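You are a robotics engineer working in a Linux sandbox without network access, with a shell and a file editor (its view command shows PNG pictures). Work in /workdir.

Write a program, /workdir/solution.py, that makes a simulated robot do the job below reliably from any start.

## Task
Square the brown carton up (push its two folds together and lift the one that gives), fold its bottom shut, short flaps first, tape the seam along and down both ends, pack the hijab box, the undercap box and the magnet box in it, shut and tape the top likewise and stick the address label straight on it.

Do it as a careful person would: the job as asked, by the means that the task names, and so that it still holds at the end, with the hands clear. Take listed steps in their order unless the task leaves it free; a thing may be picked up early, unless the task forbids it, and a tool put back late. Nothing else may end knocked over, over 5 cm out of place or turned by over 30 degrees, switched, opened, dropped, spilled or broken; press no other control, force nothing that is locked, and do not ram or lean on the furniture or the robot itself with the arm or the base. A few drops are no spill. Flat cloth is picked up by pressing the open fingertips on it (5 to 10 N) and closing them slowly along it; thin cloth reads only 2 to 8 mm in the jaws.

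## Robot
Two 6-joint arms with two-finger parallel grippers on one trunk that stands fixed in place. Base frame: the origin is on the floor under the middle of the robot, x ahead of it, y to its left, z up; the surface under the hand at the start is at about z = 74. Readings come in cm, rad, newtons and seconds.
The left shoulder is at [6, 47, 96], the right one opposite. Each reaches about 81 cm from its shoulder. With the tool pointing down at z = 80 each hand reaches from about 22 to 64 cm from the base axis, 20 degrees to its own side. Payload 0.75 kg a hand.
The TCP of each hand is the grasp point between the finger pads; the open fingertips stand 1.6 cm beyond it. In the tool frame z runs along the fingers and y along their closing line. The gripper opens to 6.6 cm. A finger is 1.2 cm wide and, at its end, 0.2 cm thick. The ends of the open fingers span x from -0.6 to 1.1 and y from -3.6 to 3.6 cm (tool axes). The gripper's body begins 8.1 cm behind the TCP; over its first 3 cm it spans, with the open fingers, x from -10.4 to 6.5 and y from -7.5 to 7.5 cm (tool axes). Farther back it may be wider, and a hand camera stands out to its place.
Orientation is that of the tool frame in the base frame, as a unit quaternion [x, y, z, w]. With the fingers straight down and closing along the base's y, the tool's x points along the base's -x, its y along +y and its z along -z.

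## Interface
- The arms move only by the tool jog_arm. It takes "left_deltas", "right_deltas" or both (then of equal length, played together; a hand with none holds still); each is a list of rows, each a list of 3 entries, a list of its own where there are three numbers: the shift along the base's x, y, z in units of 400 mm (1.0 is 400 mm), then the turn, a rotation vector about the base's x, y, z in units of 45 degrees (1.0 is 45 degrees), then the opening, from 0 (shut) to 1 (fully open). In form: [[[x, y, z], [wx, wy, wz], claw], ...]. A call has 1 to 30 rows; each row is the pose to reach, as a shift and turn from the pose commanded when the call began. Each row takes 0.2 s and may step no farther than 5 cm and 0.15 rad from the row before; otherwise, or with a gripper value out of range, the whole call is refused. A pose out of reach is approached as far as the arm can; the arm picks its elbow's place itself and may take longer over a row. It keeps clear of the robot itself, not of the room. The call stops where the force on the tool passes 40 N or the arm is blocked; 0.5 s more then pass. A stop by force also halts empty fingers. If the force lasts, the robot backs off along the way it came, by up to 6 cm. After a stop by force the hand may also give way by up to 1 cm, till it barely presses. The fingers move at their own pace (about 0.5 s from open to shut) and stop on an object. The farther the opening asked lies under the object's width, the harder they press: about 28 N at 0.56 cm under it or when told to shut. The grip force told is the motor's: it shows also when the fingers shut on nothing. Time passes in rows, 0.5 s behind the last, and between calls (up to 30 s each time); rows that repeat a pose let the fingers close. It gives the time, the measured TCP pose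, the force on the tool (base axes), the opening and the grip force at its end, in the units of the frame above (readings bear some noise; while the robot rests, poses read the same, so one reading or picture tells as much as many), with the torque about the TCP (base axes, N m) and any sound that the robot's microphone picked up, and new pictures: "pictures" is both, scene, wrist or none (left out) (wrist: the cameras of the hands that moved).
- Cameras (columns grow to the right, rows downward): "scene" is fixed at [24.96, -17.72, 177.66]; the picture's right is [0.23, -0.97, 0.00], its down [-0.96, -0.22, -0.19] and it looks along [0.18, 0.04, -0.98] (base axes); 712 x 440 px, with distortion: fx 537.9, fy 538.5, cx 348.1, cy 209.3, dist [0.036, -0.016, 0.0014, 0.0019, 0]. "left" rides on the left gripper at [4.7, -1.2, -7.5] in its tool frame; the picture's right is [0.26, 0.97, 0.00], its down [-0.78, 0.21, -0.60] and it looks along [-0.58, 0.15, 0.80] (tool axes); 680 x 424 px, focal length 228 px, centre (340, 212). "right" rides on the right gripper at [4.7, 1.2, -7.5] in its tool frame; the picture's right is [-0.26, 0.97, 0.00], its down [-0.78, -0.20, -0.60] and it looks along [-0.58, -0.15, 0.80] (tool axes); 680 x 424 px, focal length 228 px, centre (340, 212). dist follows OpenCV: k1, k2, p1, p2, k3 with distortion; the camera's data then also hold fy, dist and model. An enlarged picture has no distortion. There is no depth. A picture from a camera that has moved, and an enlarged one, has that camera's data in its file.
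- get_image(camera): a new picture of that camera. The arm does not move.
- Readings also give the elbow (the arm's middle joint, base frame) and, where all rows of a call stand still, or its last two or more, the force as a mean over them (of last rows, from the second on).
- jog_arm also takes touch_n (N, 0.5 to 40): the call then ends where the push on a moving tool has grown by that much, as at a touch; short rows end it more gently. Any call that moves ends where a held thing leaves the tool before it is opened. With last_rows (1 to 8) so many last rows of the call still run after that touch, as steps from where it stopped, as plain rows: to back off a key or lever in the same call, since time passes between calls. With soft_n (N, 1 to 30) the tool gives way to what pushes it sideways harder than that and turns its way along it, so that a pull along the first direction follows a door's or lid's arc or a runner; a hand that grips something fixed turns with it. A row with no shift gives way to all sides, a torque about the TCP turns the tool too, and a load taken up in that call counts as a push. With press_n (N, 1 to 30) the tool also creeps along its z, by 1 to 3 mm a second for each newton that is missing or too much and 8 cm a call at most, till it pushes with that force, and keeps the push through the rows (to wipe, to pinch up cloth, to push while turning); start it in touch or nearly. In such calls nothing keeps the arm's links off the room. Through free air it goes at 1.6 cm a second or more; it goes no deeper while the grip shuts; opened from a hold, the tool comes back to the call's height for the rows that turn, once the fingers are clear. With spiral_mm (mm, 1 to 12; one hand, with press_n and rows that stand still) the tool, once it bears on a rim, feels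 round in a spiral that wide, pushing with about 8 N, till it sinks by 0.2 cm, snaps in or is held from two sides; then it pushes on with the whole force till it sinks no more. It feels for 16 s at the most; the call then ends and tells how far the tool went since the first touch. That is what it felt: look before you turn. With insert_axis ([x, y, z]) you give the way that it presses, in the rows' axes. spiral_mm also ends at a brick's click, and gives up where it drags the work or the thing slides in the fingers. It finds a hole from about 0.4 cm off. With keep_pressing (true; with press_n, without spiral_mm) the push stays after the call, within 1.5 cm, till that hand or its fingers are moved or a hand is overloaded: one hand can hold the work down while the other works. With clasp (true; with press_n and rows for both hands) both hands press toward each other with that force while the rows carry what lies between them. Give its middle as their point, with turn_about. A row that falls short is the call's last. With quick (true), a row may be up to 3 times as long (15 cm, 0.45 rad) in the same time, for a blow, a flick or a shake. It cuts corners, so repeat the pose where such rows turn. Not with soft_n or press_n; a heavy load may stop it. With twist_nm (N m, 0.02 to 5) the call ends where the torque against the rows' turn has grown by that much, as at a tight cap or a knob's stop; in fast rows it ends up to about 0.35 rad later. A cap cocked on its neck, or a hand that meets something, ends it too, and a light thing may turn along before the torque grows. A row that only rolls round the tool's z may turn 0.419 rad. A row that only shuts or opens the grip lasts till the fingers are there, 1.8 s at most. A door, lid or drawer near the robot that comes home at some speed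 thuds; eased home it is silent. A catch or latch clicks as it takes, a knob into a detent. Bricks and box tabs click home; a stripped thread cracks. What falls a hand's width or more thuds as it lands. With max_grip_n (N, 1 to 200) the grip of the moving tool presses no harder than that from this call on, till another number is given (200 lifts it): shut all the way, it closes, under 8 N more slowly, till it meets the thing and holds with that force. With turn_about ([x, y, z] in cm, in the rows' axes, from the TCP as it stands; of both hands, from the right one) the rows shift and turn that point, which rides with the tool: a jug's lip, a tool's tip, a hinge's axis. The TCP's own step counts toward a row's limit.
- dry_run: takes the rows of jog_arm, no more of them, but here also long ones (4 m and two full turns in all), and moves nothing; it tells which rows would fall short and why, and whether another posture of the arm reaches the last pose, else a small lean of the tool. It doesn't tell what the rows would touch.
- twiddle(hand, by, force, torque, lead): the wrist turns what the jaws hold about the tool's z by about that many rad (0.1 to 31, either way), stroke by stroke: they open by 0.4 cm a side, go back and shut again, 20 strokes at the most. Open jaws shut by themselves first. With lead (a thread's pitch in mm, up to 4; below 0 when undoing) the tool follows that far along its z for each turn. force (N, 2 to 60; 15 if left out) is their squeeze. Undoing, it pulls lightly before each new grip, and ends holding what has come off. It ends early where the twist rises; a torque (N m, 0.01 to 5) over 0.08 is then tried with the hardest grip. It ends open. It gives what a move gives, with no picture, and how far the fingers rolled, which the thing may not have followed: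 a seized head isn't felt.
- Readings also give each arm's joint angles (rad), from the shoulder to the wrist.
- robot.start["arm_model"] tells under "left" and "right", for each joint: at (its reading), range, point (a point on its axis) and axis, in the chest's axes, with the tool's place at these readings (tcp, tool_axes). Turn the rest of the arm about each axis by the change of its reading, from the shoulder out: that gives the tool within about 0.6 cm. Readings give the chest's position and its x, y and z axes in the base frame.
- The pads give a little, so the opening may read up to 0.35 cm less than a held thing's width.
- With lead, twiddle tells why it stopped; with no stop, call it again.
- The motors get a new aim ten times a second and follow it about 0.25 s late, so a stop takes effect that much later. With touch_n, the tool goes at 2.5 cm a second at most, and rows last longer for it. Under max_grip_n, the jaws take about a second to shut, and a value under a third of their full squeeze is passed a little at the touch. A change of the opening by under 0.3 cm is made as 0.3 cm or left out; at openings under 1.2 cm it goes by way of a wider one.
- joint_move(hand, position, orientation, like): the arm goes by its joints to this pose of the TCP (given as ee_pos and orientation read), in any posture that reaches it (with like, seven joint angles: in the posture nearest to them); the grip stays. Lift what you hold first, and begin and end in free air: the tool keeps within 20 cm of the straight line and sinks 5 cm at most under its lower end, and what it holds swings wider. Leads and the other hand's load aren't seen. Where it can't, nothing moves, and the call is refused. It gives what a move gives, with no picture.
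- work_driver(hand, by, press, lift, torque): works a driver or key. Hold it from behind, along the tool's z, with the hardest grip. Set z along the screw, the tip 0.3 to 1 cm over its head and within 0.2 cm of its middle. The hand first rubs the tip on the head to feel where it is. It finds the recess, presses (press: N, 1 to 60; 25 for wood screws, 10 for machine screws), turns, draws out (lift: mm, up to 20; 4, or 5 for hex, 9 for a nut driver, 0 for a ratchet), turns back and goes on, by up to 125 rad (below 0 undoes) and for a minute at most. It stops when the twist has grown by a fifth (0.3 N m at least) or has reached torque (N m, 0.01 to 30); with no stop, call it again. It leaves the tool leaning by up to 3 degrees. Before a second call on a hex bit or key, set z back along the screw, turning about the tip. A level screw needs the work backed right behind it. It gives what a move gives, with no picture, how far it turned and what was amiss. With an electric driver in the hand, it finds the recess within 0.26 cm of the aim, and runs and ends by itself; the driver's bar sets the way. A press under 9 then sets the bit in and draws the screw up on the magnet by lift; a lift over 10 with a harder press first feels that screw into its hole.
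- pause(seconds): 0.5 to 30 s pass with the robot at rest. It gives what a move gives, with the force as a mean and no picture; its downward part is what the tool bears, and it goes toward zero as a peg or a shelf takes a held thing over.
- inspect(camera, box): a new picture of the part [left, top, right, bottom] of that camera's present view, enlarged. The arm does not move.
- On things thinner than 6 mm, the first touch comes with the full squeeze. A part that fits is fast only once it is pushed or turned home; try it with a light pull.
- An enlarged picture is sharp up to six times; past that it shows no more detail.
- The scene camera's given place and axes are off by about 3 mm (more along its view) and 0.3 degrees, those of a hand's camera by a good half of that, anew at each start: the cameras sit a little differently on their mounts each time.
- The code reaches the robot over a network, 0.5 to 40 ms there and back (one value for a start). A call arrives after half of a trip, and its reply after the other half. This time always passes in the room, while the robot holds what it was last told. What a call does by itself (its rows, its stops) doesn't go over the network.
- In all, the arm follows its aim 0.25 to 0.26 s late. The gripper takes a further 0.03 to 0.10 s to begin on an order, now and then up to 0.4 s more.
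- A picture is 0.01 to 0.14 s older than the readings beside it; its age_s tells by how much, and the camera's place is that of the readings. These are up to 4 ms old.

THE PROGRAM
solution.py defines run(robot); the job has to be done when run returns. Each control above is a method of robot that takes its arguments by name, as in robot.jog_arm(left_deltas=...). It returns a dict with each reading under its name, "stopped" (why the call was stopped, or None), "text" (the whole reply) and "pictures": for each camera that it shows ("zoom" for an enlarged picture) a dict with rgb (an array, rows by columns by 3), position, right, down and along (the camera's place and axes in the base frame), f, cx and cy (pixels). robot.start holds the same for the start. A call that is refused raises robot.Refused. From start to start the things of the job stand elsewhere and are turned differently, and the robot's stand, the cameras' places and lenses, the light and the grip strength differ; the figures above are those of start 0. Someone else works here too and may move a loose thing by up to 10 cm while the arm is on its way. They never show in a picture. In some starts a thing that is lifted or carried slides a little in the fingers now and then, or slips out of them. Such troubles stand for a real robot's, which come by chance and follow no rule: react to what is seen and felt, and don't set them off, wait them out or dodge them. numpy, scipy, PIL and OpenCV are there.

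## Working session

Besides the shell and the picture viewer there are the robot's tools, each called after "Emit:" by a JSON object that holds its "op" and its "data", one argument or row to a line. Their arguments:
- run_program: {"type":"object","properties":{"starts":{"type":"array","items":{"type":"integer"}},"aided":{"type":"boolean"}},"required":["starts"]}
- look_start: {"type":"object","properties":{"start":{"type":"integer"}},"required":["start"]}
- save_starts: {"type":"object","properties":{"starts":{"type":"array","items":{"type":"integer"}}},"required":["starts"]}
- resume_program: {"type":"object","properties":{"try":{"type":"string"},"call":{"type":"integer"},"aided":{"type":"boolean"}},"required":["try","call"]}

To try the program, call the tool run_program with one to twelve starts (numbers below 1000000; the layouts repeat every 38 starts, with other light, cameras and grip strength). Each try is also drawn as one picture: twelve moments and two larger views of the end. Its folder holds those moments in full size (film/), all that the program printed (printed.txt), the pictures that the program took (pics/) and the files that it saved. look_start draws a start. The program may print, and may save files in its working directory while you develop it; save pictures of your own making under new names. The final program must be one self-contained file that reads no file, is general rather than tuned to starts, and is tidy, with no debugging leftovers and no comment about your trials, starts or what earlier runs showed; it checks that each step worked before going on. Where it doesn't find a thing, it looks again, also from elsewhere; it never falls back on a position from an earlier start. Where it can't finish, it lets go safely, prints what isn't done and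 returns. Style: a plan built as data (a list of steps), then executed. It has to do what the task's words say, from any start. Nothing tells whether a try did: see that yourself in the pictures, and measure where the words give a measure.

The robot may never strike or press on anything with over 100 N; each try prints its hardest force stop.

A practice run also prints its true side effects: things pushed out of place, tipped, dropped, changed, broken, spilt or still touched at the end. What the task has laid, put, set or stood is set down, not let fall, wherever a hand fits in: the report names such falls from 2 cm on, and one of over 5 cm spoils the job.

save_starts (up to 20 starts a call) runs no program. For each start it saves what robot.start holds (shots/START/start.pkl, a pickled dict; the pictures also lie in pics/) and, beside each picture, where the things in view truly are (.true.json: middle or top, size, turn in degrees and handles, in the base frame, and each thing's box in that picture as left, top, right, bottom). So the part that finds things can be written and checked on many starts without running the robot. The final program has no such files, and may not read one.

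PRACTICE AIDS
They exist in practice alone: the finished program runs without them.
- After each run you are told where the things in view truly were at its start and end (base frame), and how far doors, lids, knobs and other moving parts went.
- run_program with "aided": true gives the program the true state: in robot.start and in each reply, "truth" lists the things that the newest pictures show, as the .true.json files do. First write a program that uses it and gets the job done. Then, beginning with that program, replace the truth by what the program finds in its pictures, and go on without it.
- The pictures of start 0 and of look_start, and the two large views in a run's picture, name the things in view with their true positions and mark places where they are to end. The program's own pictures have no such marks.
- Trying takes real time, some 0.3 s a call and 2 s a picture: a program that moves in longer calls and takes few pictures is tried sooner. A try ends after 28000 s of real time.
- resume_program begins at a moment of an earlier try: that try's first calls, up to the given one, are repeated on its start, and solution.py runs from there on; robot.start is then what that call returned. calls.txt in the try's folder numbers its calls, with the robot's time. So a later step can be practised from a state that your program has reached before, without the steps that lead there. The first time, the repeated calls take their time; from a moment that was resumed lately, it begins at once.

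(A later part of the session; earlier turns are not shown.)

View /workdir/v/s0.png

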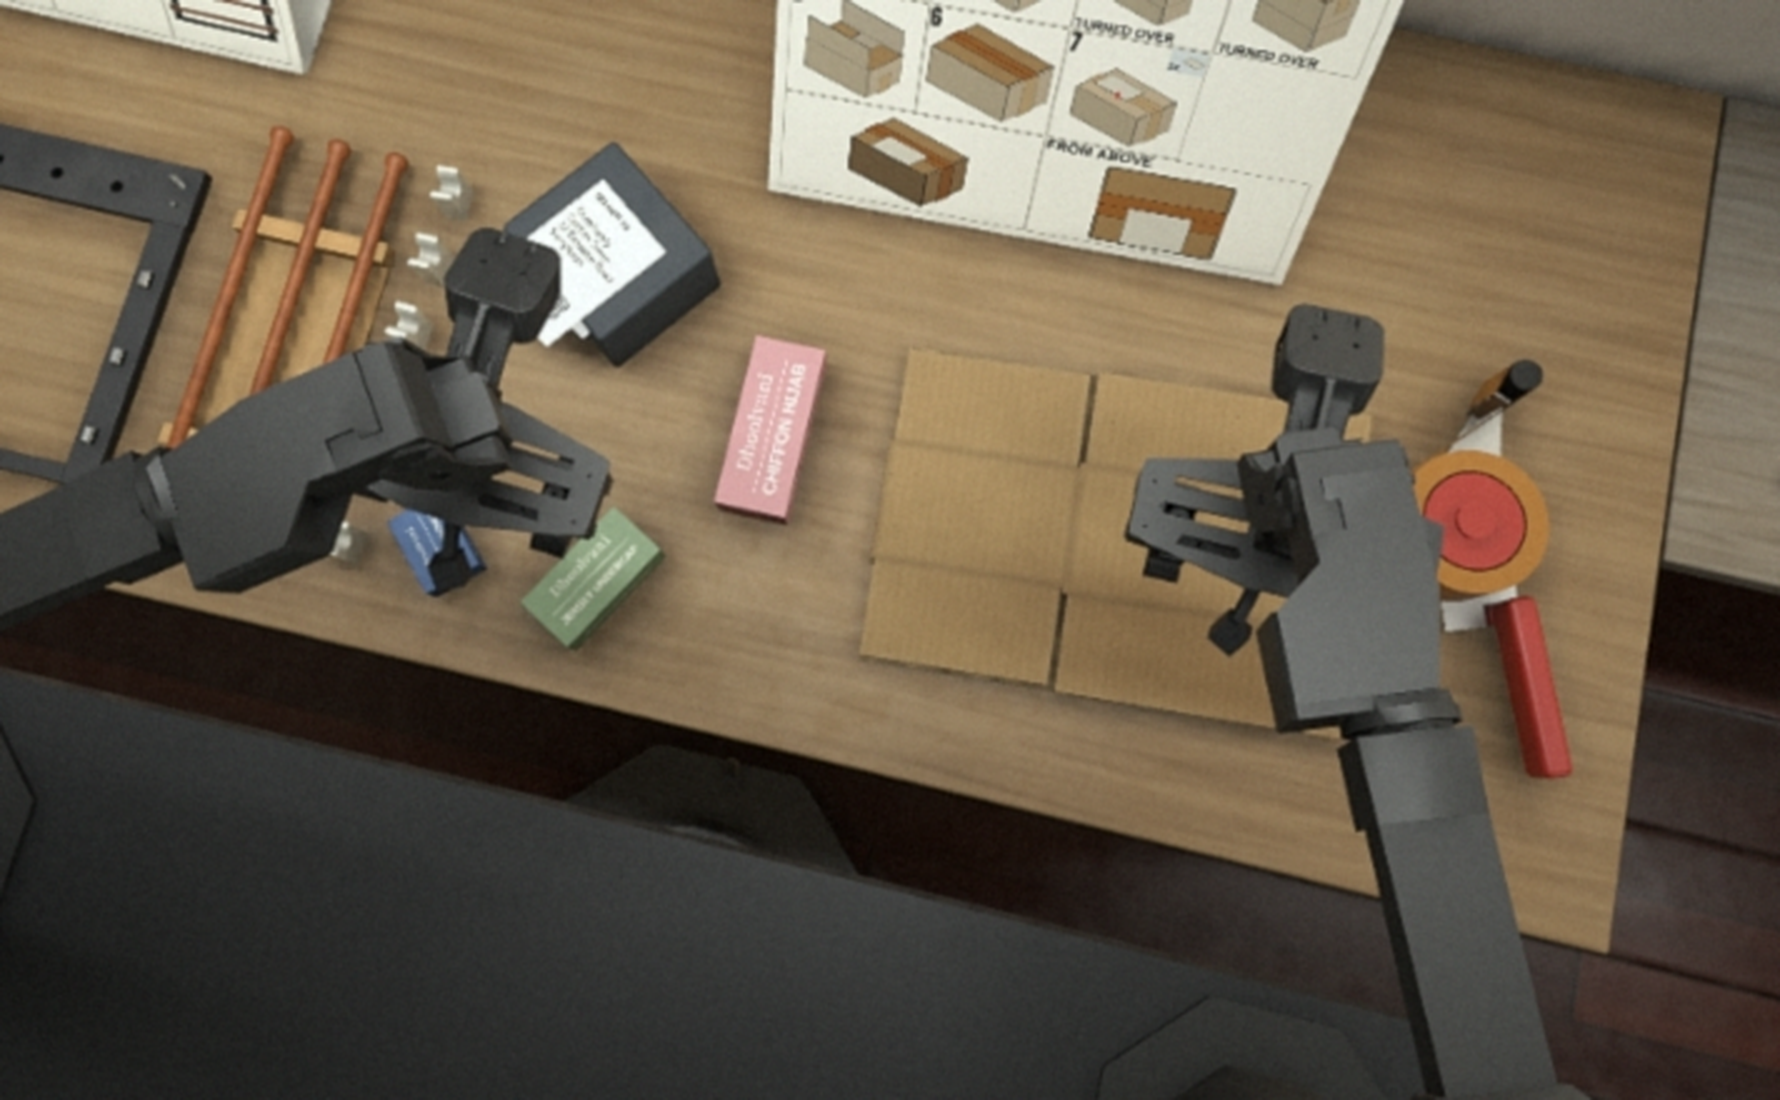

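View /workdir/v/m0.png

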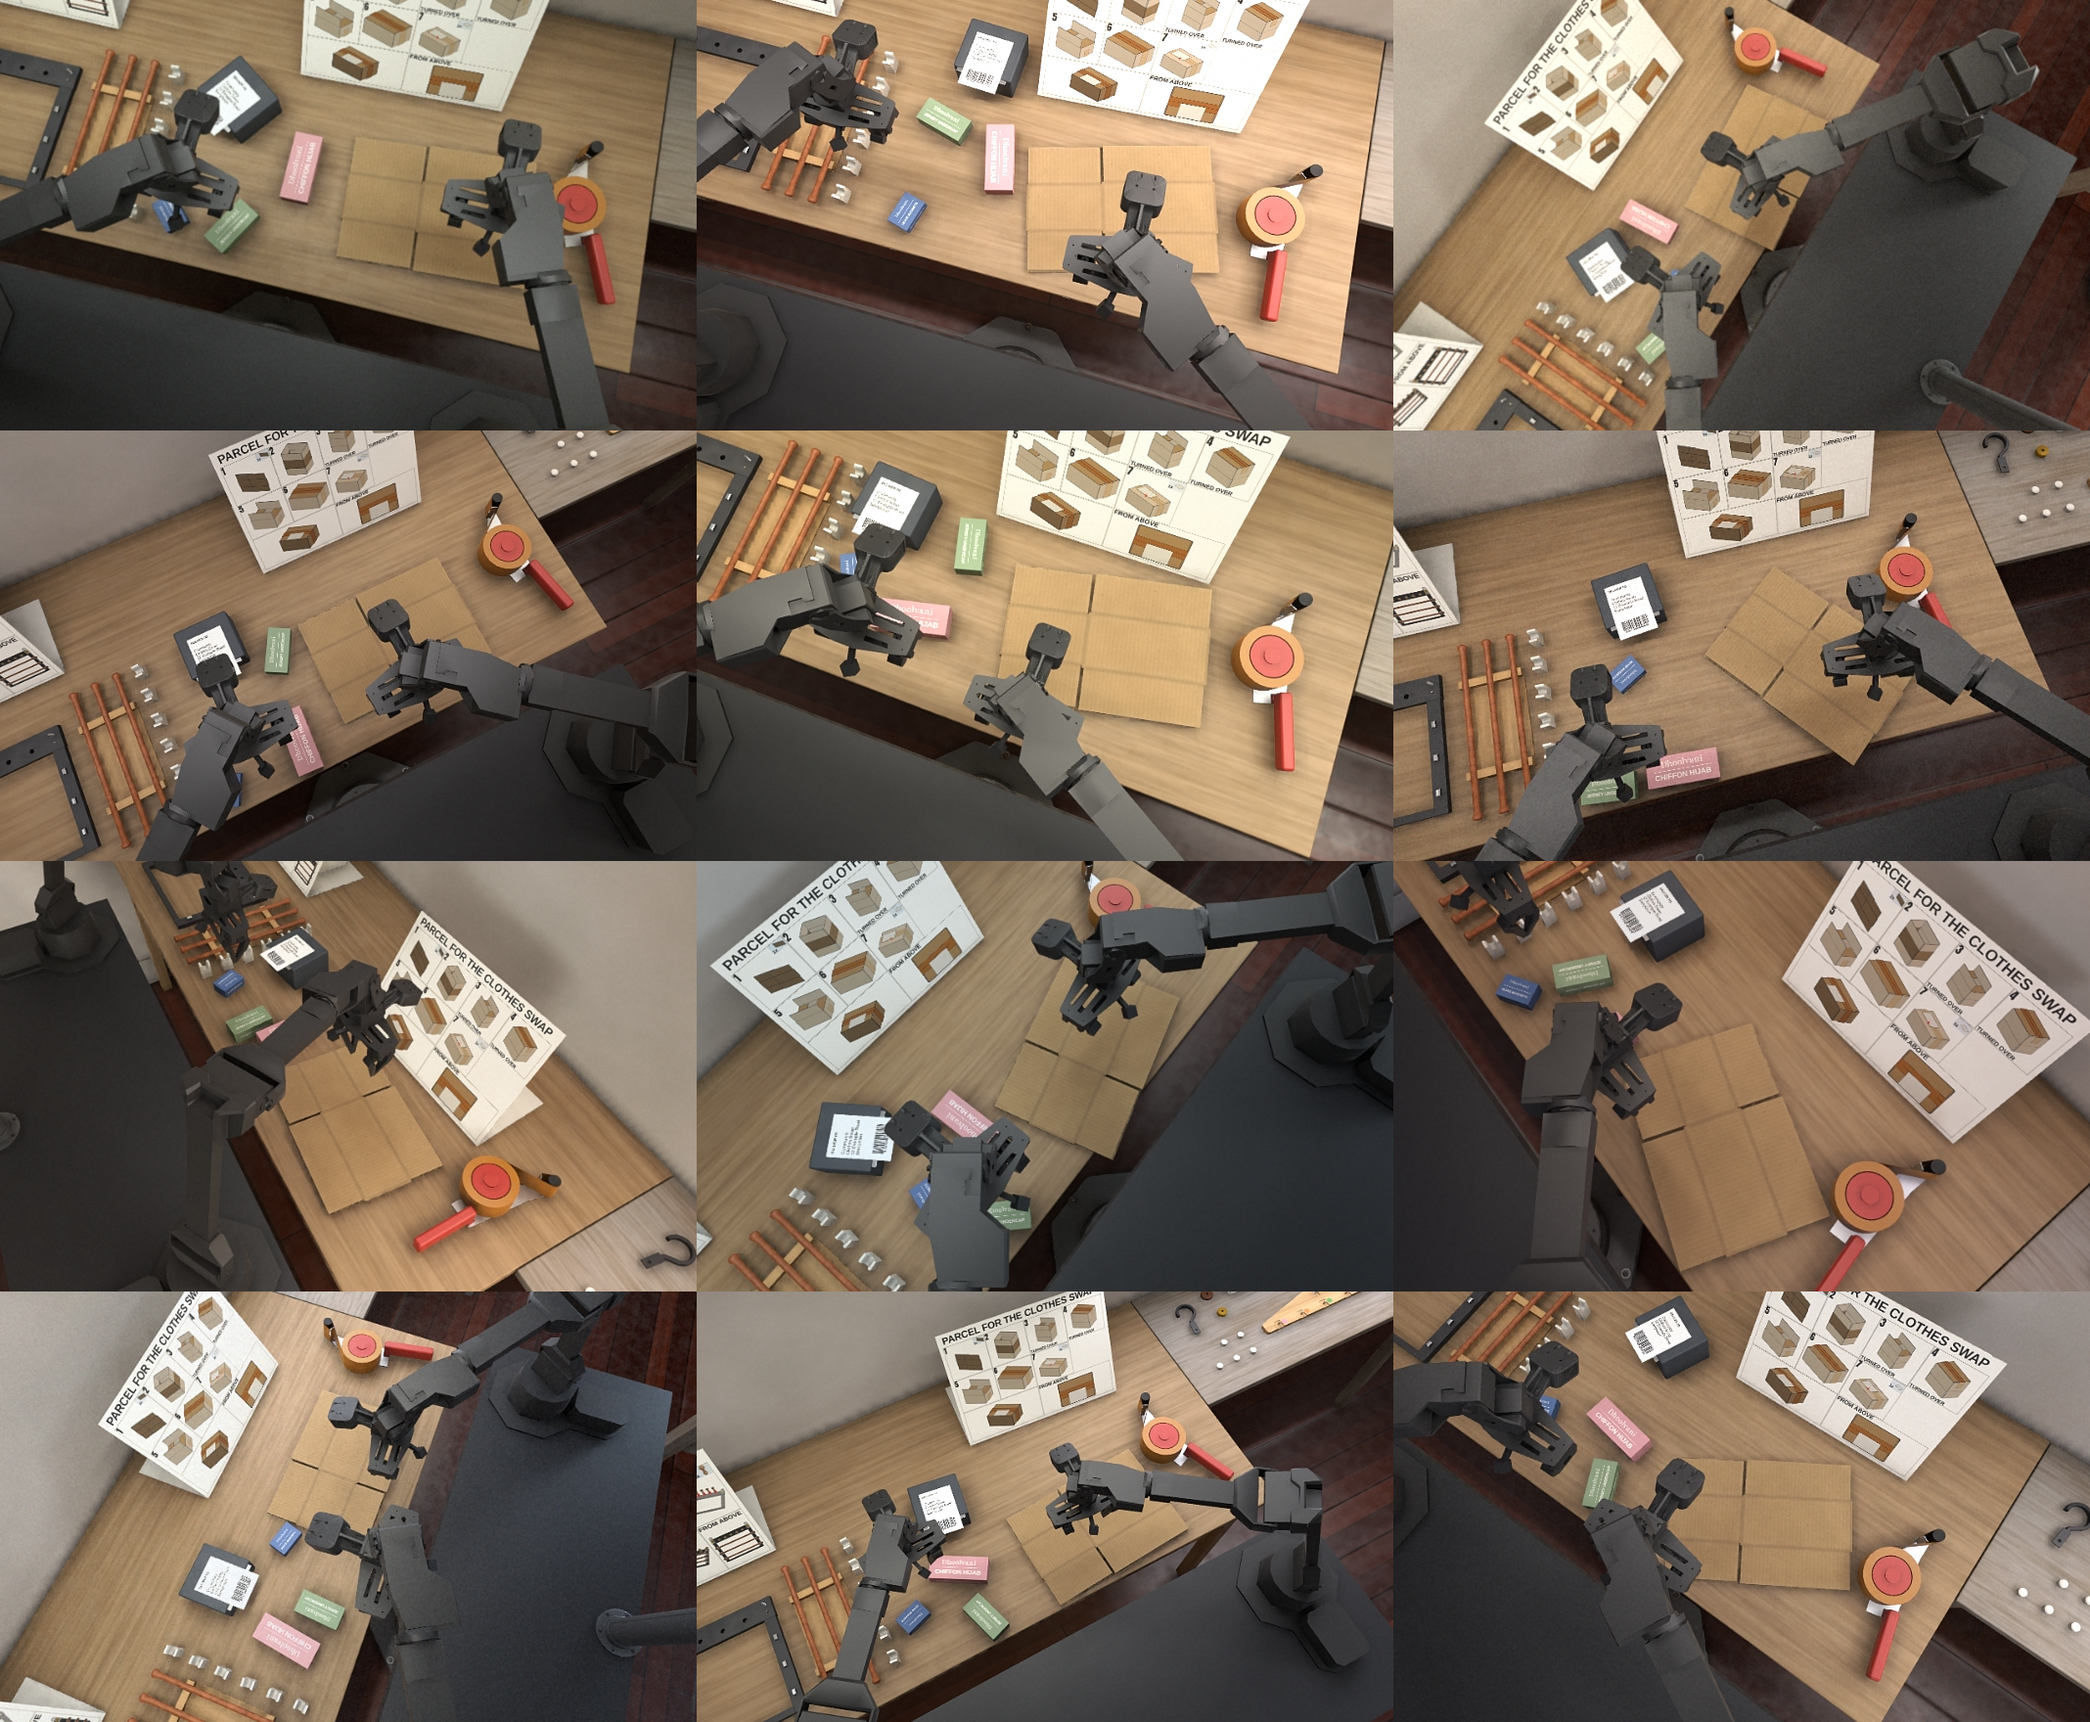

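View /workdir/v/m1.png

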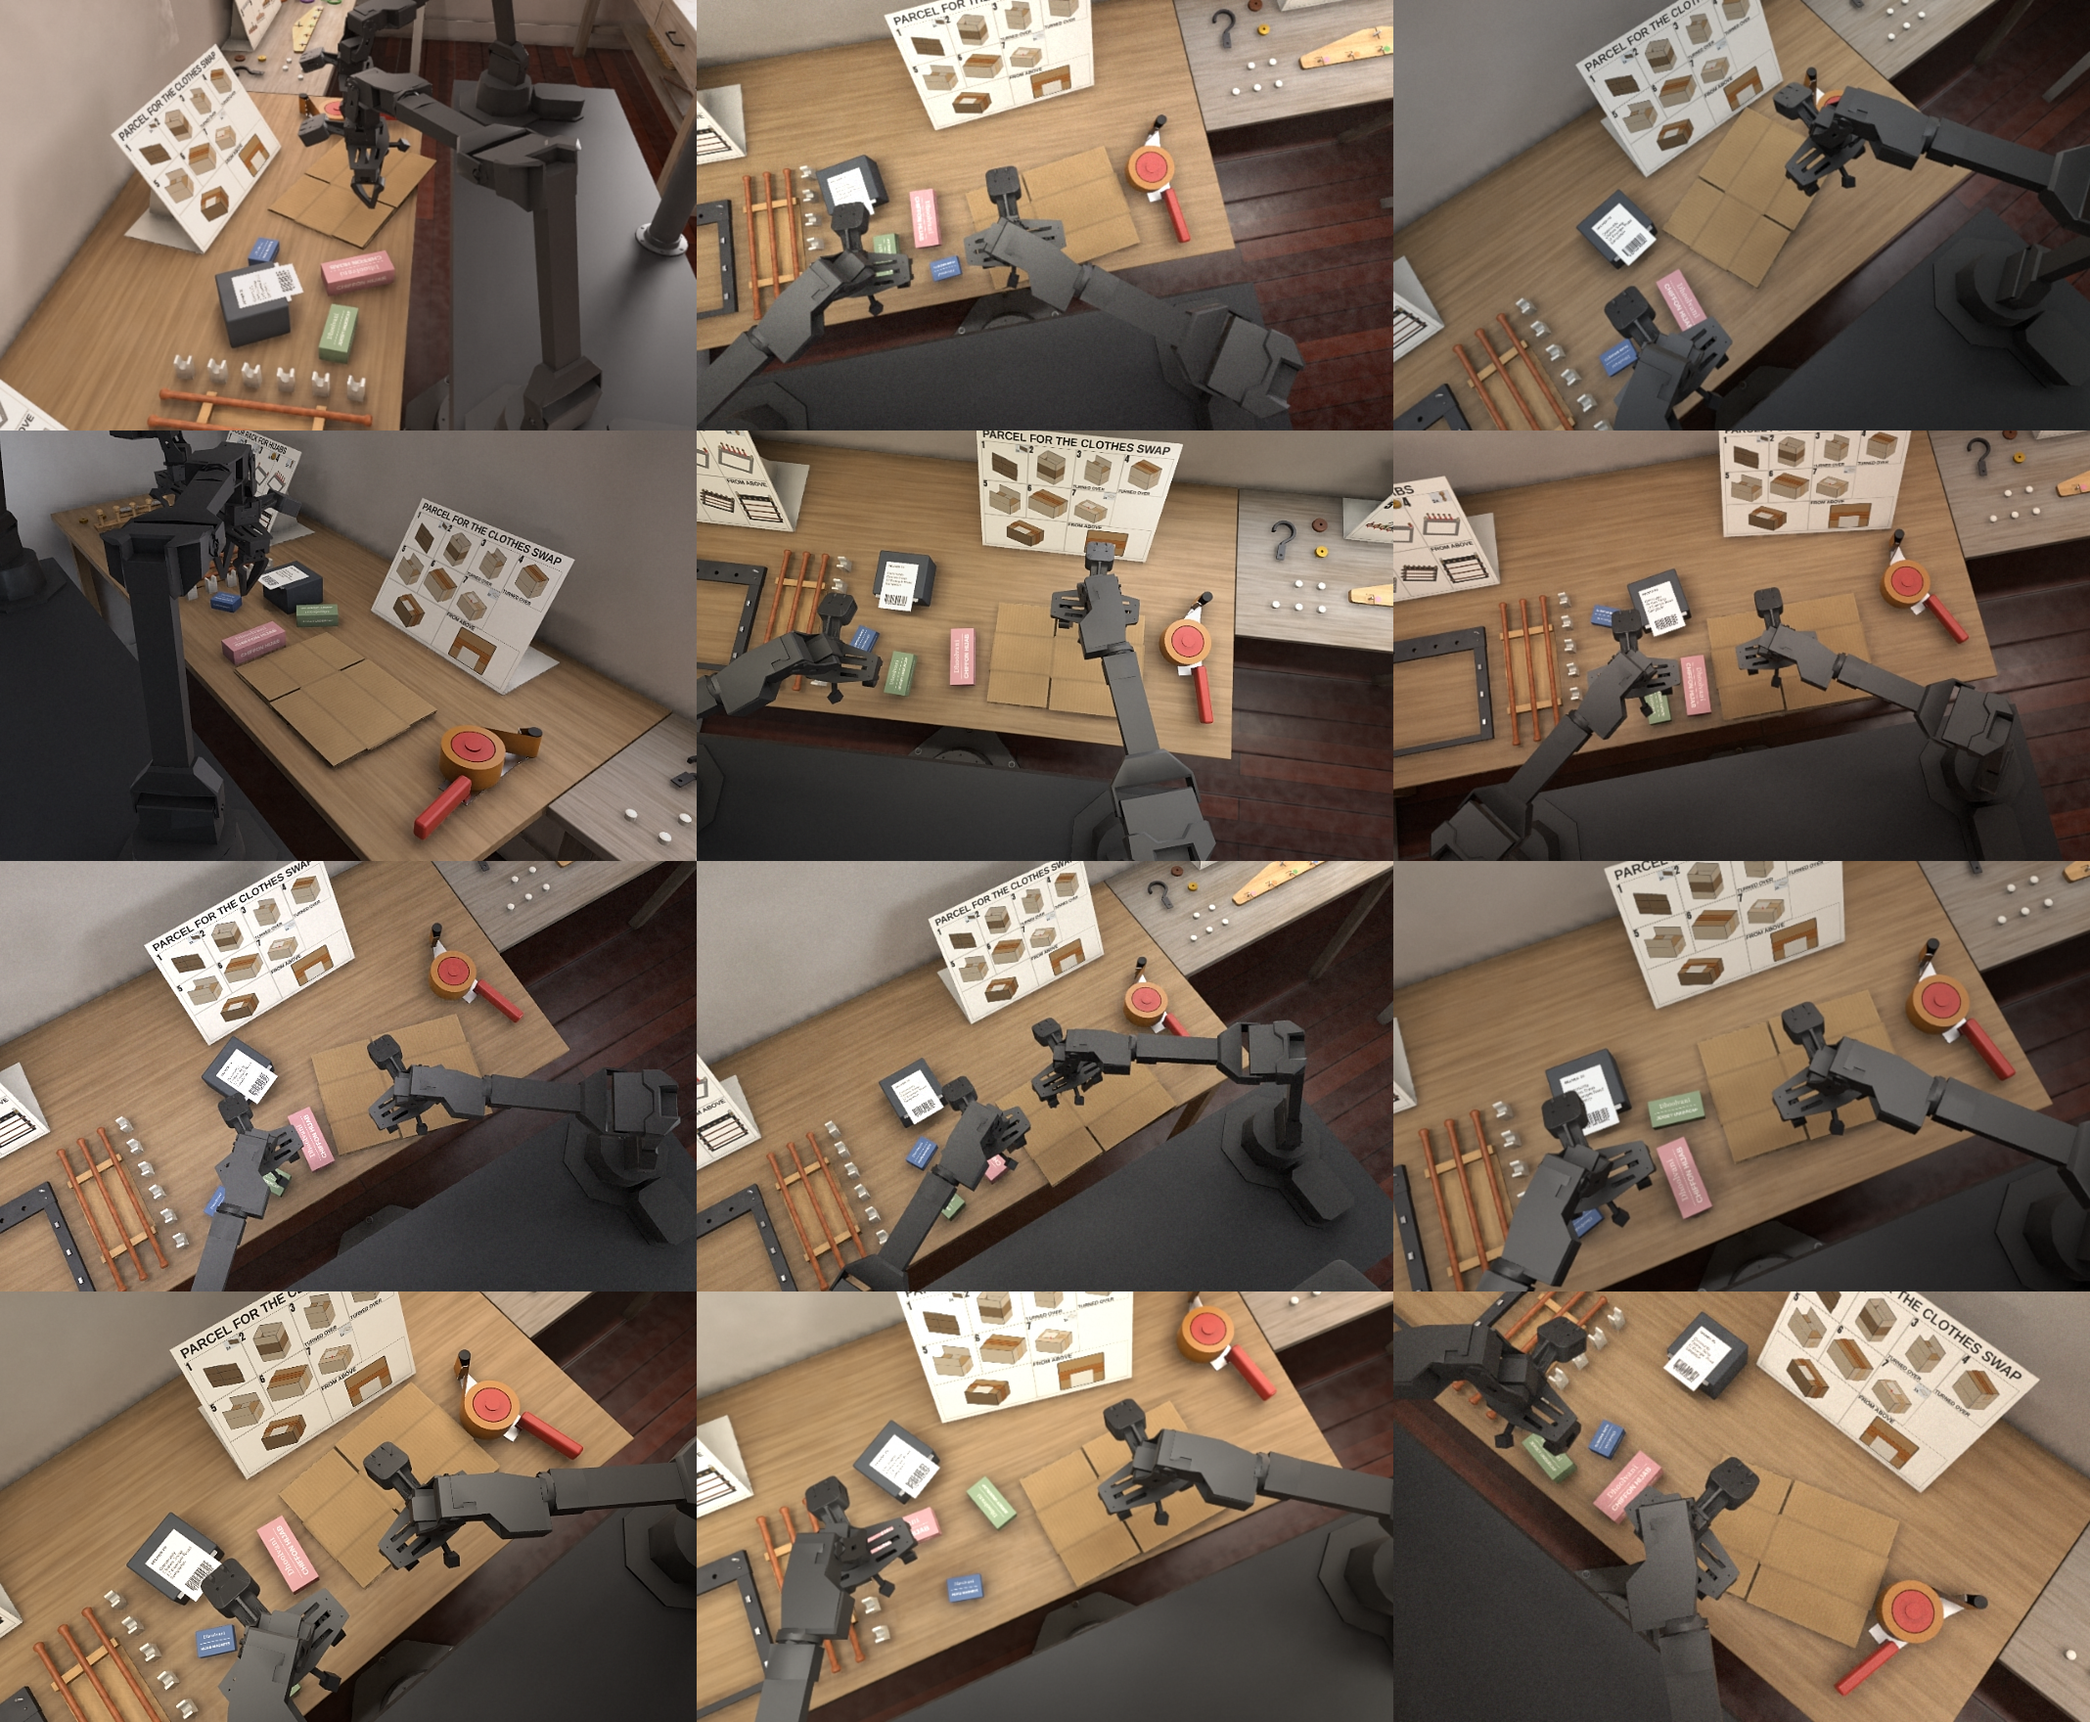

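View /workdir/v/m2.png

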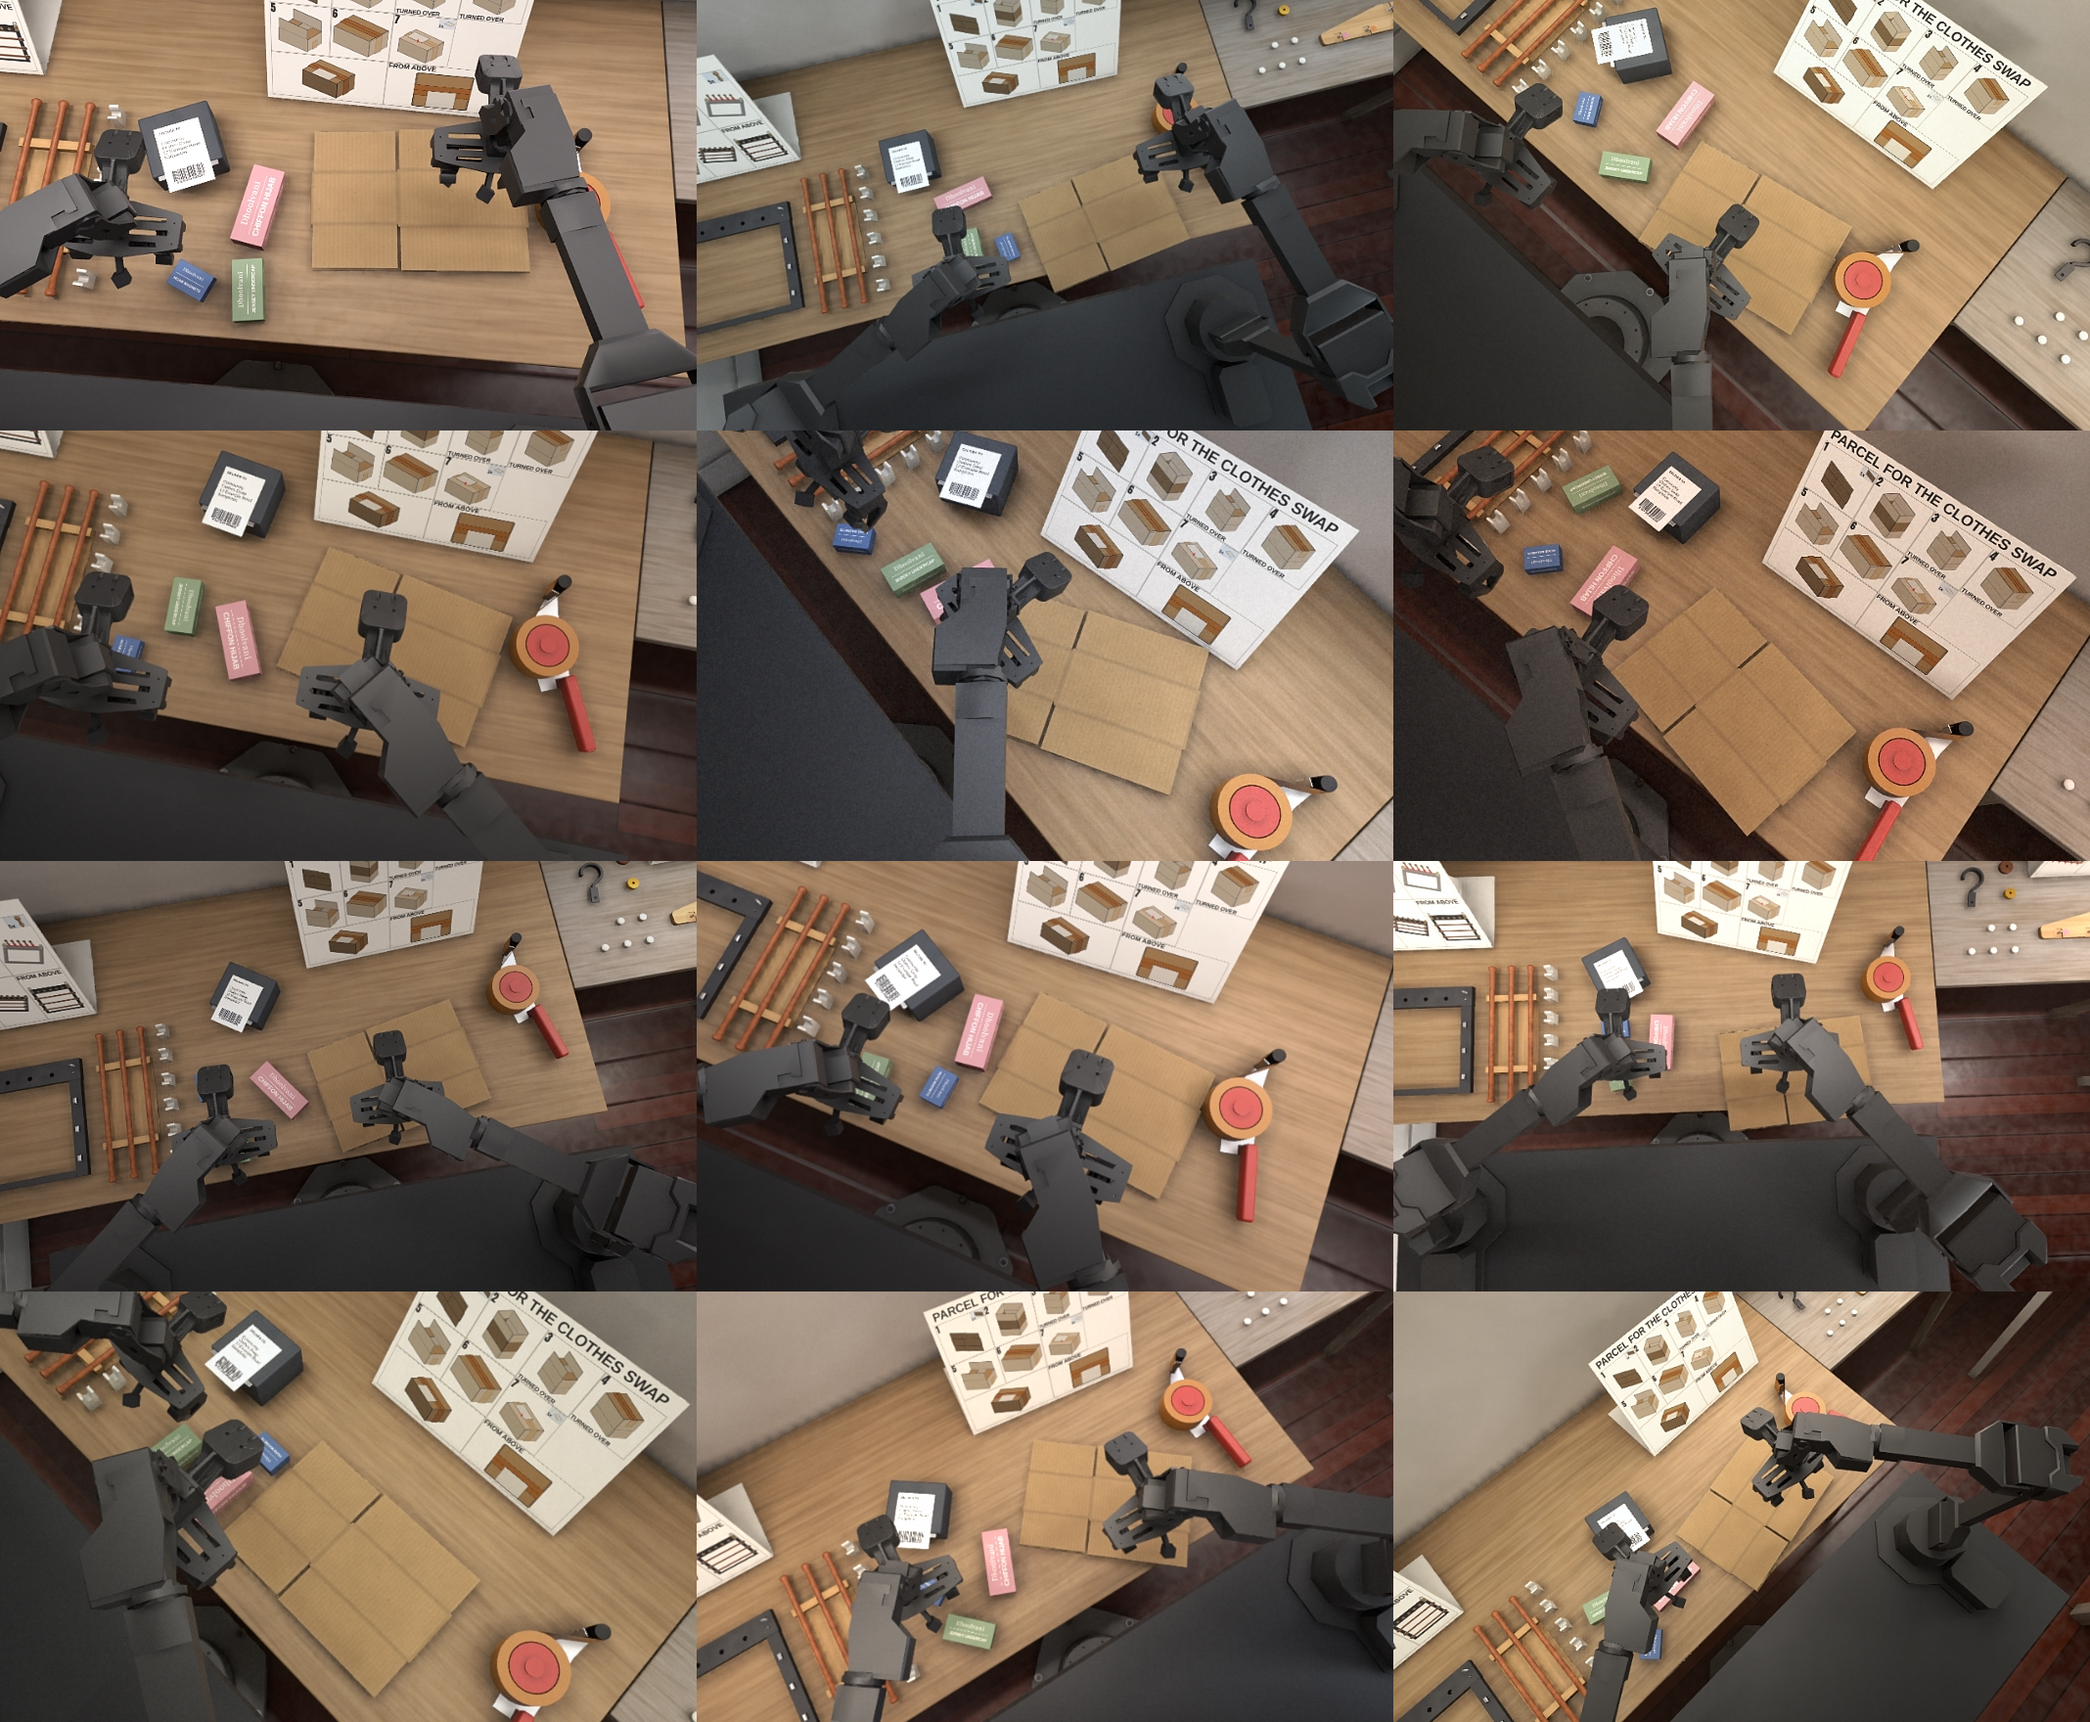

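```bash
cd /workdir; python3 -c "
import json,pickle,glob
seen={}
for k in range(38):
  for c in ['scene','left','right']:
    t=json.load(open(f'shots/{k}/pics/000_{c}.true.json'))['things']
    for x in t:
        seen.setdefault(x['name'],[]).append((k,c,x))
for n,v in seen.items():
    print(n,len(v),v[0])
for k,c,x in seen['red tape gun']: print(k,c,x)
"
```

```text
brown carton 96 (0, 'scene', {'name': 'brown carton', 'centre': [46.4, -24.6, 74.2], 'size': [22.0, 10.1, 0.4], 'yaw': -86.0, 'tilt': 0, 'foot_top_z': [74.0, 74.3]})
hijab box 114 (0, 'scene', {'name': 'hijab box', 'centre': [48.5, -4.2, 75.9], 'size': [13.5, 5.5, 3.8], 'yaw': 1.0, 'tilt': 0, 'foot_top_z': [74.0, 77.8], 'box': [285, 134, 331, 210]})
brown carton inside 114 (0, 'scene', {'name': 'brown carton inside', 'top': [41.9, -24.9, 81.8], 'size': [20.8, 13.8], 'yaw': -86.0})
undercap box 114 (0, 'scene', {'name': 'undercap box', 'centre': [34.2, 6.2, 75.7], 'size': [10.0, 5.0, 3.4], 'yaw': -29.0, 'tilt': 0, 'foot_top_z': [74.0, 77.4], 'box': [208, 203, 266, 260]})
magnet box 114 (0, 'scene', {'name': 'magnet box', 'centre': [33.9, 18.7, 75.3], 'size': [6.5, 4.5, 2.6], 'yaw': 44.0, 'tilt': 0, 'foot_top_z': [74.0, 76.6], 'box': [155, 204, 195, 239]})
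address label 114 (0, 'scene', {'name': 'address label', 'centre': [56.4, 12.7, 81.5], 'size': [7.6, 11.4, 0.0], 'yaw': -126.0, 'tilt': 0, 'foot_top_z': [81.4, 81.6], 'box': [211, 72, 266, 138]})
brown carton back bottom flap 111 (0, 'scene', {'name': 'brown carton back bottom flap', 'centre': [38.6, -40.2, 75.1], 'handles': [[35.9, -44.0, 75.1]], 'moves': 'turns', 'axis': [0.07, -1.0, 0.0], 'pivot': [42.4, -39.9, 75.1], 'now': 0.0, 'shut_open': [90.0, 0.0], 'box': [422, 237, 536, 295]})
brown carton back wall 105 (0, 'scene', {'name': 'brown carton back wall', 'centre': [47.5, -39.6, 75.1], 'moves': 'turns', 'axis': [-1.0, -0.07, 0.0], 'pivot': [48.2, -50.5, 74.9], 'now': 178.0, 'shut_open': [90.0, 0.0], 'box': [425, 185, 514, 250]})
brown carton front bottom flap 114 (0, 'scene', {'name': 'brown carton front bottom flap', 'centre': [37.5, -25.2, 74.2], 'handles': [[34.3, -21.9, 74.2]], 'moves': 'turns', 'axis': [-0.07, 1.0, 0.0], 'pivot': [41.3, -25.0, 74.2], 'now': 0.0, 'shut_open': [90.0, 0.0], 'box': [343, 237, 455, 282]})
brown carton left bottom flap 108 (0, 'scene', {'name': 'brown carton left bottom flap', 'centre': [37.7, -21.7, 74.8], 'handles': [[34.9, -24.3, 74.9]], 'moves': 'turns', 'axis': [0.07, -1.0, 0.03], 'pivot': [41.5, -21.4, 74.8], 'now': 0.0, 'shut_open': [90.0, 0.0], 'box': [344, 223, 424, 274]})
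brown carton back top flap 69 (0, 'scene', {'name': 'brown carton back top flap', 'centre': [56.3, -38.9, 75.1], 'handles': [[59.3, -38.7, 75.1]], 'moves': 'turns', 'axis': [-0.07, 1.0, 0.0], 'pivot': [52.5, -39.2, 75.1], 'now': 0.0, 'shut_open': [90.0, 0.0], 'box': [434, 149, 548, 195]})
brown carton left wall 108 (0, 'scene', {'name': 'brown carton left wall', 'centre': [46.1, -21.1, 74.8], 'moves': 'turns', 'axis': [-1.0, -0.07, 0.0], 'pivot': [46.7, -28.6, 74.9], 'now': 2.0, 'shut_open': [90.0, 0.0], 'box': [348, 176, 432, 235]})
rung bracket 279 (0, 'scene', {'name': 'rung bracket', 'centre': [32.5, 25.5, 76.1], 'size': [1.6, 2.6, 4.2], 'yaw': -94.0, 'tilt': 0, 'foot_top_z': [74.0, 78.2], 'box': [132, 209, 147, 226]})
brown carton front top flap 93 (0, 'scene', {'name': 'brown carton front top flap', 'centre': [55.3, -24.0, 74.2], 'handles': [[58.2, -23.8, 74.2]], 'moves': 'turns', 'axis': [0.07, -1.0, 0.0], 'pivot': [51.4, -24.2, 74.2], 'now': 0.0, 'shut_open': [90.0, 0.0], 'box': [364, 138, 439, 187]})
brown carton left top flap 93 (0, 'scene', {'name': 'brown carton left top flap', 'centre': [54.6, -20.5, 74.8], 'handles': [[57.6, -20.3, 74.8]], 'moves': 'turns', 'axis': [-0.07, 1.0, -0.03], 'pivot': [50.8, -20.8, 74.8], 'now': 0.0, 'shut_open': [90.0, 0.0], 'box': [358, 140, 436, 188]})
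rung 18 (1, 'scene', {'name': 'rung', 'centre': [51.5, 45.7, 75.9], 'size': [34.4, 1.8, 1.8], 'yaw': 0.0, 'tilt': 0, 'foot_top_z': [75.0, 76.8], 'box': [113, 51, 182, 208]})
label feeder 39 (2, 'scene', {'name': 'label feeder', 'centre': [55.4, 19.3, 77.7], 'size': [12.0, 11.8, 7.5], 'yaw': -111.0, 'tilt': 0, 'foot_top_z': [74.0, 81.5], 'box': [176, 233, 243, 304]})
brown carton right bottom flap 9 (5, 'scene', {'name': 'brown carton right bottom flap', 'centre': [35.0, -18.7, 74.4], 'handles': [[34.9, -14.9, 74.4]], 'moves': 'turns', 'axis': [0.77, 0.63, -0.03], 'pivot': [37.4, -21.7, 74.4], 'now': -0.0, 'shut_open': [90.0, 0.0]})
brown carton right wall 3 (6, 'scene', {'name': 'brown carton right wall', 'centre': [42.7, -36.6, 74.4], 'moves': 'turns', 'axis': [-1.0, 0.08, 0.0], 'pivot': [43.2, -29.1, 74.3], 'now': 2.0, 'shut_open': [90.0, 0.0], 'box': [374, 328, 418, 348]})
brown carton right top flap 3 (6, 'scene', {'name': 'brown carton right top flap', 'centre': [51.1, -37.2, 74.4], 'handles': [[54.1, -37.5, 74.4]], 'moves': 'turns', 'axis': [-0.08, -1.0, 0.03], 'pivot': [47.3, -36.9, 74.4], 'now': -0.0, 'shut_open': [90.0, 0.0], 'box': [419, 312, 450, 326]})
red tape gun 6 (26, 'scene', {'name': 'red tape gun', 'centre': [55.2, -40.5, 76.9], 'size': [30.7, 12.5, 5.8], 'yaw': 15.0, 'tilt': 0, 'foot_top_z': [74.0, 79.8], 'handles': [[46.6, -44.6, 76.9]], 'box': [444, 245, 539, 387]})
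26 scene {'name': 'red tape gun', 'centre': [55.2, -40.5, 76.9], 'size': [30.7, 12.5, 5.8], 'yaw': 15.0, 'tilt': 0, 'foot_top_z': [74.0, 79.8], 'handles': [[46.6, -44.6, 76.9]], 'box': [444, 245, 539, 387]}
26 left {'name': 'red tape gun', 'centre': [55.2, -40.5, 76.9], 'size': [30.7, 12.5, 5.8], 'yaw': 15.0, 'tilt': 0, 'foot_top_z': [74.0, 79.8], 'handles': [[46.6, -44.6, 76.9]]}
26 right {'name': 'red tape gun', 'centre': [55.2, -40.5, 76.9], 'size': [30.7, 12.5, 5.8], 'yaw': 15.0, 'tilt': 0, 'foot_top_z': [74.0, 79.8], 'handles': [[46.6, -44.6, 76.9]], 'box': [141, 148, 285, 293]}
36 scene {'name': 'red tape gun', 'centre': [48.6, -53.3, 76.9], 'size': [30.7, 12.5, 5.8], 'yaw': 2.0, 'tilt': 0, 'foot_top_z': [74.0, 79.8], 'handles': [[39.3, -55.3, 76.9]], 'box': [407, 57, 506, 152]}
36 left {'name': 'red tape gun', 'centre': [48.6, -53.3, 76.9], 'size': [30.7, 12.5, 5.8], 'yaw': 2.0, 'tilt': 0, 'foot_top_z': [74.0, 79.8], 'handles': [[39.3, -55.3, 76.9]]}
36 right {'name': 'red tape gun', 'centre': [48.6, -53.3, 76.9], 'size': [30.7, 12.5, 5.8], 'yaw': 2.0, 'tilt': 0, 'foot_top_z': [74.0, 79.8], 'handles': [[39.3, -55.3, 76.9]], 'box': [83, 78, 244, 266]}
```

```bash
cd /workdir; cat > solution.py <<'EOF'
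import os, sys, time
import numpy as np
from scipy.spatial.transform import Rotation as Rot

def run(robot):
    print(os.getcwd(), __file__, os.listdir('.'), sys.version)
    print([m for m in dir(robot) if not m.startswith('_')])
    s = robot.start
    print(s.get('truth'))
    t=time.time()
    r = robot.inspect(camera='scene', box=[320,60,540,260])
    print(r['text'], time.time()-t)
    r = robot.inspect(camera='scene', box=[350,90,450,190])
    r = robot.inspect(camera='scene', box=[430,100,530,200])
    r = robot.inspect(camera='scene', box=[340,170,520,260])
    r = robot.inspect(camera='scene', box=[400,290,570,430])
    r = robot.inspect(camera='scene', box=[230,130,330,200])
    r = robot.inspect(camera='scene', box=[220,200,450,350])
    print(r['pictures']['zoom'].keys(), r['pictures']['zoom']['rgb'].shape)
EOF
```

```text
(no output)
```

Emit:
{"op": "run_program", "data": {
  "starts": [15],
  "aided": true
}}

```text
start 15: the program ran to its end; ended at 0 s after 7 calls; force stops 0; side effects: none; picture: runs/003_start15/film.png
truly, at the start (base frame, cm): hijab box middle [44.4, 4.9, 75.9], turned 1.0 degrees; brown carton inside top [44.5, -10.5, 81.8], turned -90.0 degrees; undercap box middle [62.8, 6.3, 75.7], turned 146.0 degrees; magnet box middle [48.5, 26.1, 75.3], turned -59.0 degrees; address label middle [61.0, 19.0, 81.5], turned -90.0 degrees; rung bracket middle [37.5, 35.5, 76.1], turned -94.0 degrees; rung bracket middle [43.3, 35.5, 76.1], turned -90.0 degrees; brown carton back bottom flap middle [40.1, -25.5, 75.1], turned to 0.0 degrees (shut 90.0, open 0.0); brown carton front bottom flap middle [40.1, -10.5, 74.2], turned to 0.0 degrees (shut 90.0, open 0.0); rung bracket middle [49.1, 35.5, 76.1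], turned -86.0 degrees; brown carton left bottom flap middle [40.5, -7.0, 74.8], turned to 0.0 degrees (shut 90.0, open 0.0); brown carton right bottom flap middle [40.5, -29.0, 74.4], turned to -0.0 degrees (shut 90.0, open 0.0); rung bracket middle [54.9, 35.5, 76.1], turned -94.0 degrees; label feeder middle [63.6, 19.0, 77.7], turned -90.0 degrees; brown carton back wall middle [49.0, -25.5, 75.1], turned to 178.0 degrees (shut 90.0, open 0.0); brown carton left wall middle [49.0, -7.0, 74.8], turned to 2.0 degrees (shut 90.0, open 0.0)
truly, at the end (base frame, cm): hijab box middle [44.4, 4.9, 75.9], turned 1.0 degrees; brown carton inside top [44.5, -10.5, 81.8], turned -90.0 degrees; undercap box middle [62.8, 6.3, 75.7], turned 146.0 degrees; magnet box middle [48.5, 26.1, 75.3], turned -59.0 degrees; address label middle [61.0, 19.0, 81.5], turned -90.0 degrees; rung bracket middle [37.5, 35.5, 76.1], turned -94.0 degrees; rung bracket middle [43.3, 35.5, 76.1], turned -90.0 degrees; brown carton back bottom flap middle [40.1, -25.5, 75.1], turned to 0.0 degrees (shut 90.0, open 0.0); brown carton front bottom flap middle [40.1, -10.5, 74.2], turned to 0.0 degrees (shut 90.0, open 0.0); rung bracket middle [49.1, 35.5, 76.1], turned -86.0 degrees; brown carton left bottom flap middle [40.5, -7.0, 74.8], turned to 0.0 degrees (shut 90.0, open 0.0); brown carton right bottom flap middle [40.5, -29.0, 74.4], turned to -0.0 degrees (shut 90.0, open 0.0); rung bracket middle [54.9, 35.5, 76.1], turned -94.0 degrees; label feeder middle [63.6, 19.0, 77.7], turned -90.0 degrees; brown carton back wall middle [49.0, -25.5, 75.1], turned to 178.0 degrees (shut 90.0, open 0.0); brown carton left wall middle [49.0, -7.0, 74.8], turned to 2.0 degrees (shut 90.0, open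 0.0)
truly, parts that move: brown carton back bottom flap turns from 90 (shut) to 0 (open) degrees: 0 at the start, 0 to 0 on the way, 0 at the end; brown carton front bottom flap turns from 90 (shut) to 0 (open) degrees: 0 at the start, 0 to 0 on the way, 0 at the end; brown carton left bottom flap turns from 90 (shut) to 0 (open) degrees: 0 at the start, 0 to 0 on the way, 0 at the end; brown carton right bottom flap turns from 90 (shut) to 0 (open) degrees: -0 at the start, -0 to -0 on the way, -0 at the end; brown carton back wall turns from 90 (shut) to 0 (open) degrees: 178 at the start, 178 to 178 on the way, 178 at the end; brown carton left wall turns from 90 (shut) to 0 (open) degrees: 2 at the start, 2 to 2 on the way, 2 at the end
.8, 13.8], 'yaw': -90.0}, {'name': 'undercap box', 'centre': [62.8, 6.3, 75.7], 'size': [10.0, 5.0, 3.4], 'yaw': 146.0, 'tilt': 0, 'foot_top_z': [74.0, 77.4]}, {'name': 'magnet box', 'centre': [48.5, 26.1, 75.3], 'size': [6.5, 4.5, 2.6], 'yaw': -59.0, 'tilt': 0, 'foot_top_z': [74.0, 76.6]}, {'name': 'address label', 'centre': [61.0, 19.0, 81.5], 'size': [7.6, 11.4, 0.0], 'yaw': -90.0, 'tilt': 0, 'foot_top_z': [81.4, 81.6]}, {'name': 'rung bracket', 'centre': [37.5, 35.5, 76.1], 'size': [1.6, 2.6, 4.2], 'yaw': -94.0, 'tilt': 0, 'foot_top_z': [74.0, 78.2]}, {'name': 'rung bracket', 'centre': [43.3, 35.5, 76.1], 'size': [1.6, 2.6, 4.2], 'yaw': -90.0, 'tilt': 0, 'foot_top_z': [74.0, 78.2]}, {'name': 'brown carton back bottom flap', 'centre': [40.1, -25.5, 75.1], 'handles': [[37.1, -29.1, 75.1]], 'moves': 'turns', 'axis': [0.0, -1.0, 0.0], 'pivot': [43.9, -25.5, 75.1], 'now': 0.0, 'shut_open': [90.0, 0.0]}, {'name': 'brown carton front bottom flap', 'centre': [40.1, -10.5, 74.2], 'handles': [[37.1, -6.9, 74.2]], 'moves': 'turns', 'axis':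 [0.0, 1.0, 0.0], 'pivot': [43.9, -10.5, 74.2], 'now': 0.0, 'shut_open': [90.0, 0.0]}, {'name': 'rung bracket', 'centre': [49.1, 35.5, 76.1], 'size': [1.6, 2.6, 4.2], 'yaw': -86.0, 'tilt': 0, 'foot_top_z': [74.0, 78.2]}, {'name': 'brown carton left bottom flap', 'centre': [40.5, -7.0, 74.8], 'handles': [[37.5, -9.4, 74.9]], 'moves': 'turns', 'axis': [0.0, -1.0, 0.03], 'pivot': [44.3, -7.0, 74.8], 'now': 0.0, 'shut_open': [90.0, 0.0]}, {'name': 'brown carton right bottom flap', 'centre': [40.5, -29.0, 74.4], 'handles': [[37.5, -26.6, 74.4]], 'moves': 'turns', 'axis': [0.0, 1.0, -0.03], 'pivot': [44.3, -29.0, 74.4], 'now': -0.0, 'shut_open': [90.0, 0.0]}, {'name': 'rung bracket', 'centre': [54.9, 35.5, 76.1], 'size': [1.6, 2.6, 4.2], 'yaw': -94.0, 'tilt': 0, 'foot_top_z': [74.0, 78.2]}, {'name': 'label feeder', 'centre': [63.6, 19.0, 77.7], 'size': [12.0, 11.8, 7.5], 'yaw': -90.0, 'tilt': 0, 'foot_top_z': [74.0, 81.5]}, {'name': 'brown carton back wall', 'centre': [49.0, -25.5, 75.1], 'moves': 'turns', 'axis': [-1.0, 0.0, 0.0], 'pivot': [49.0, -36.5, 74.9], 'now': 178.0, 'shut_open': [90.0, 0.0]}, {'name': 'brown carton left wall', 'centre': [49.0, -7.0, 74.8], 'moves': 'turns', 'axis': [-1.0, 0.0, 0.0], 'pivot': [49.0, -14.5, 74.9], 'now': 2.0, 'shut_open': [90.0, 0.0]}]
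2.22 times; it has an f, cx and cy of its own 0.511476993560791
dict_keys(['position', 'right', 'down', 'along', 'f', 'cx', 'cy', 'age_s', 'rgb']) (443, 712, 3)
```

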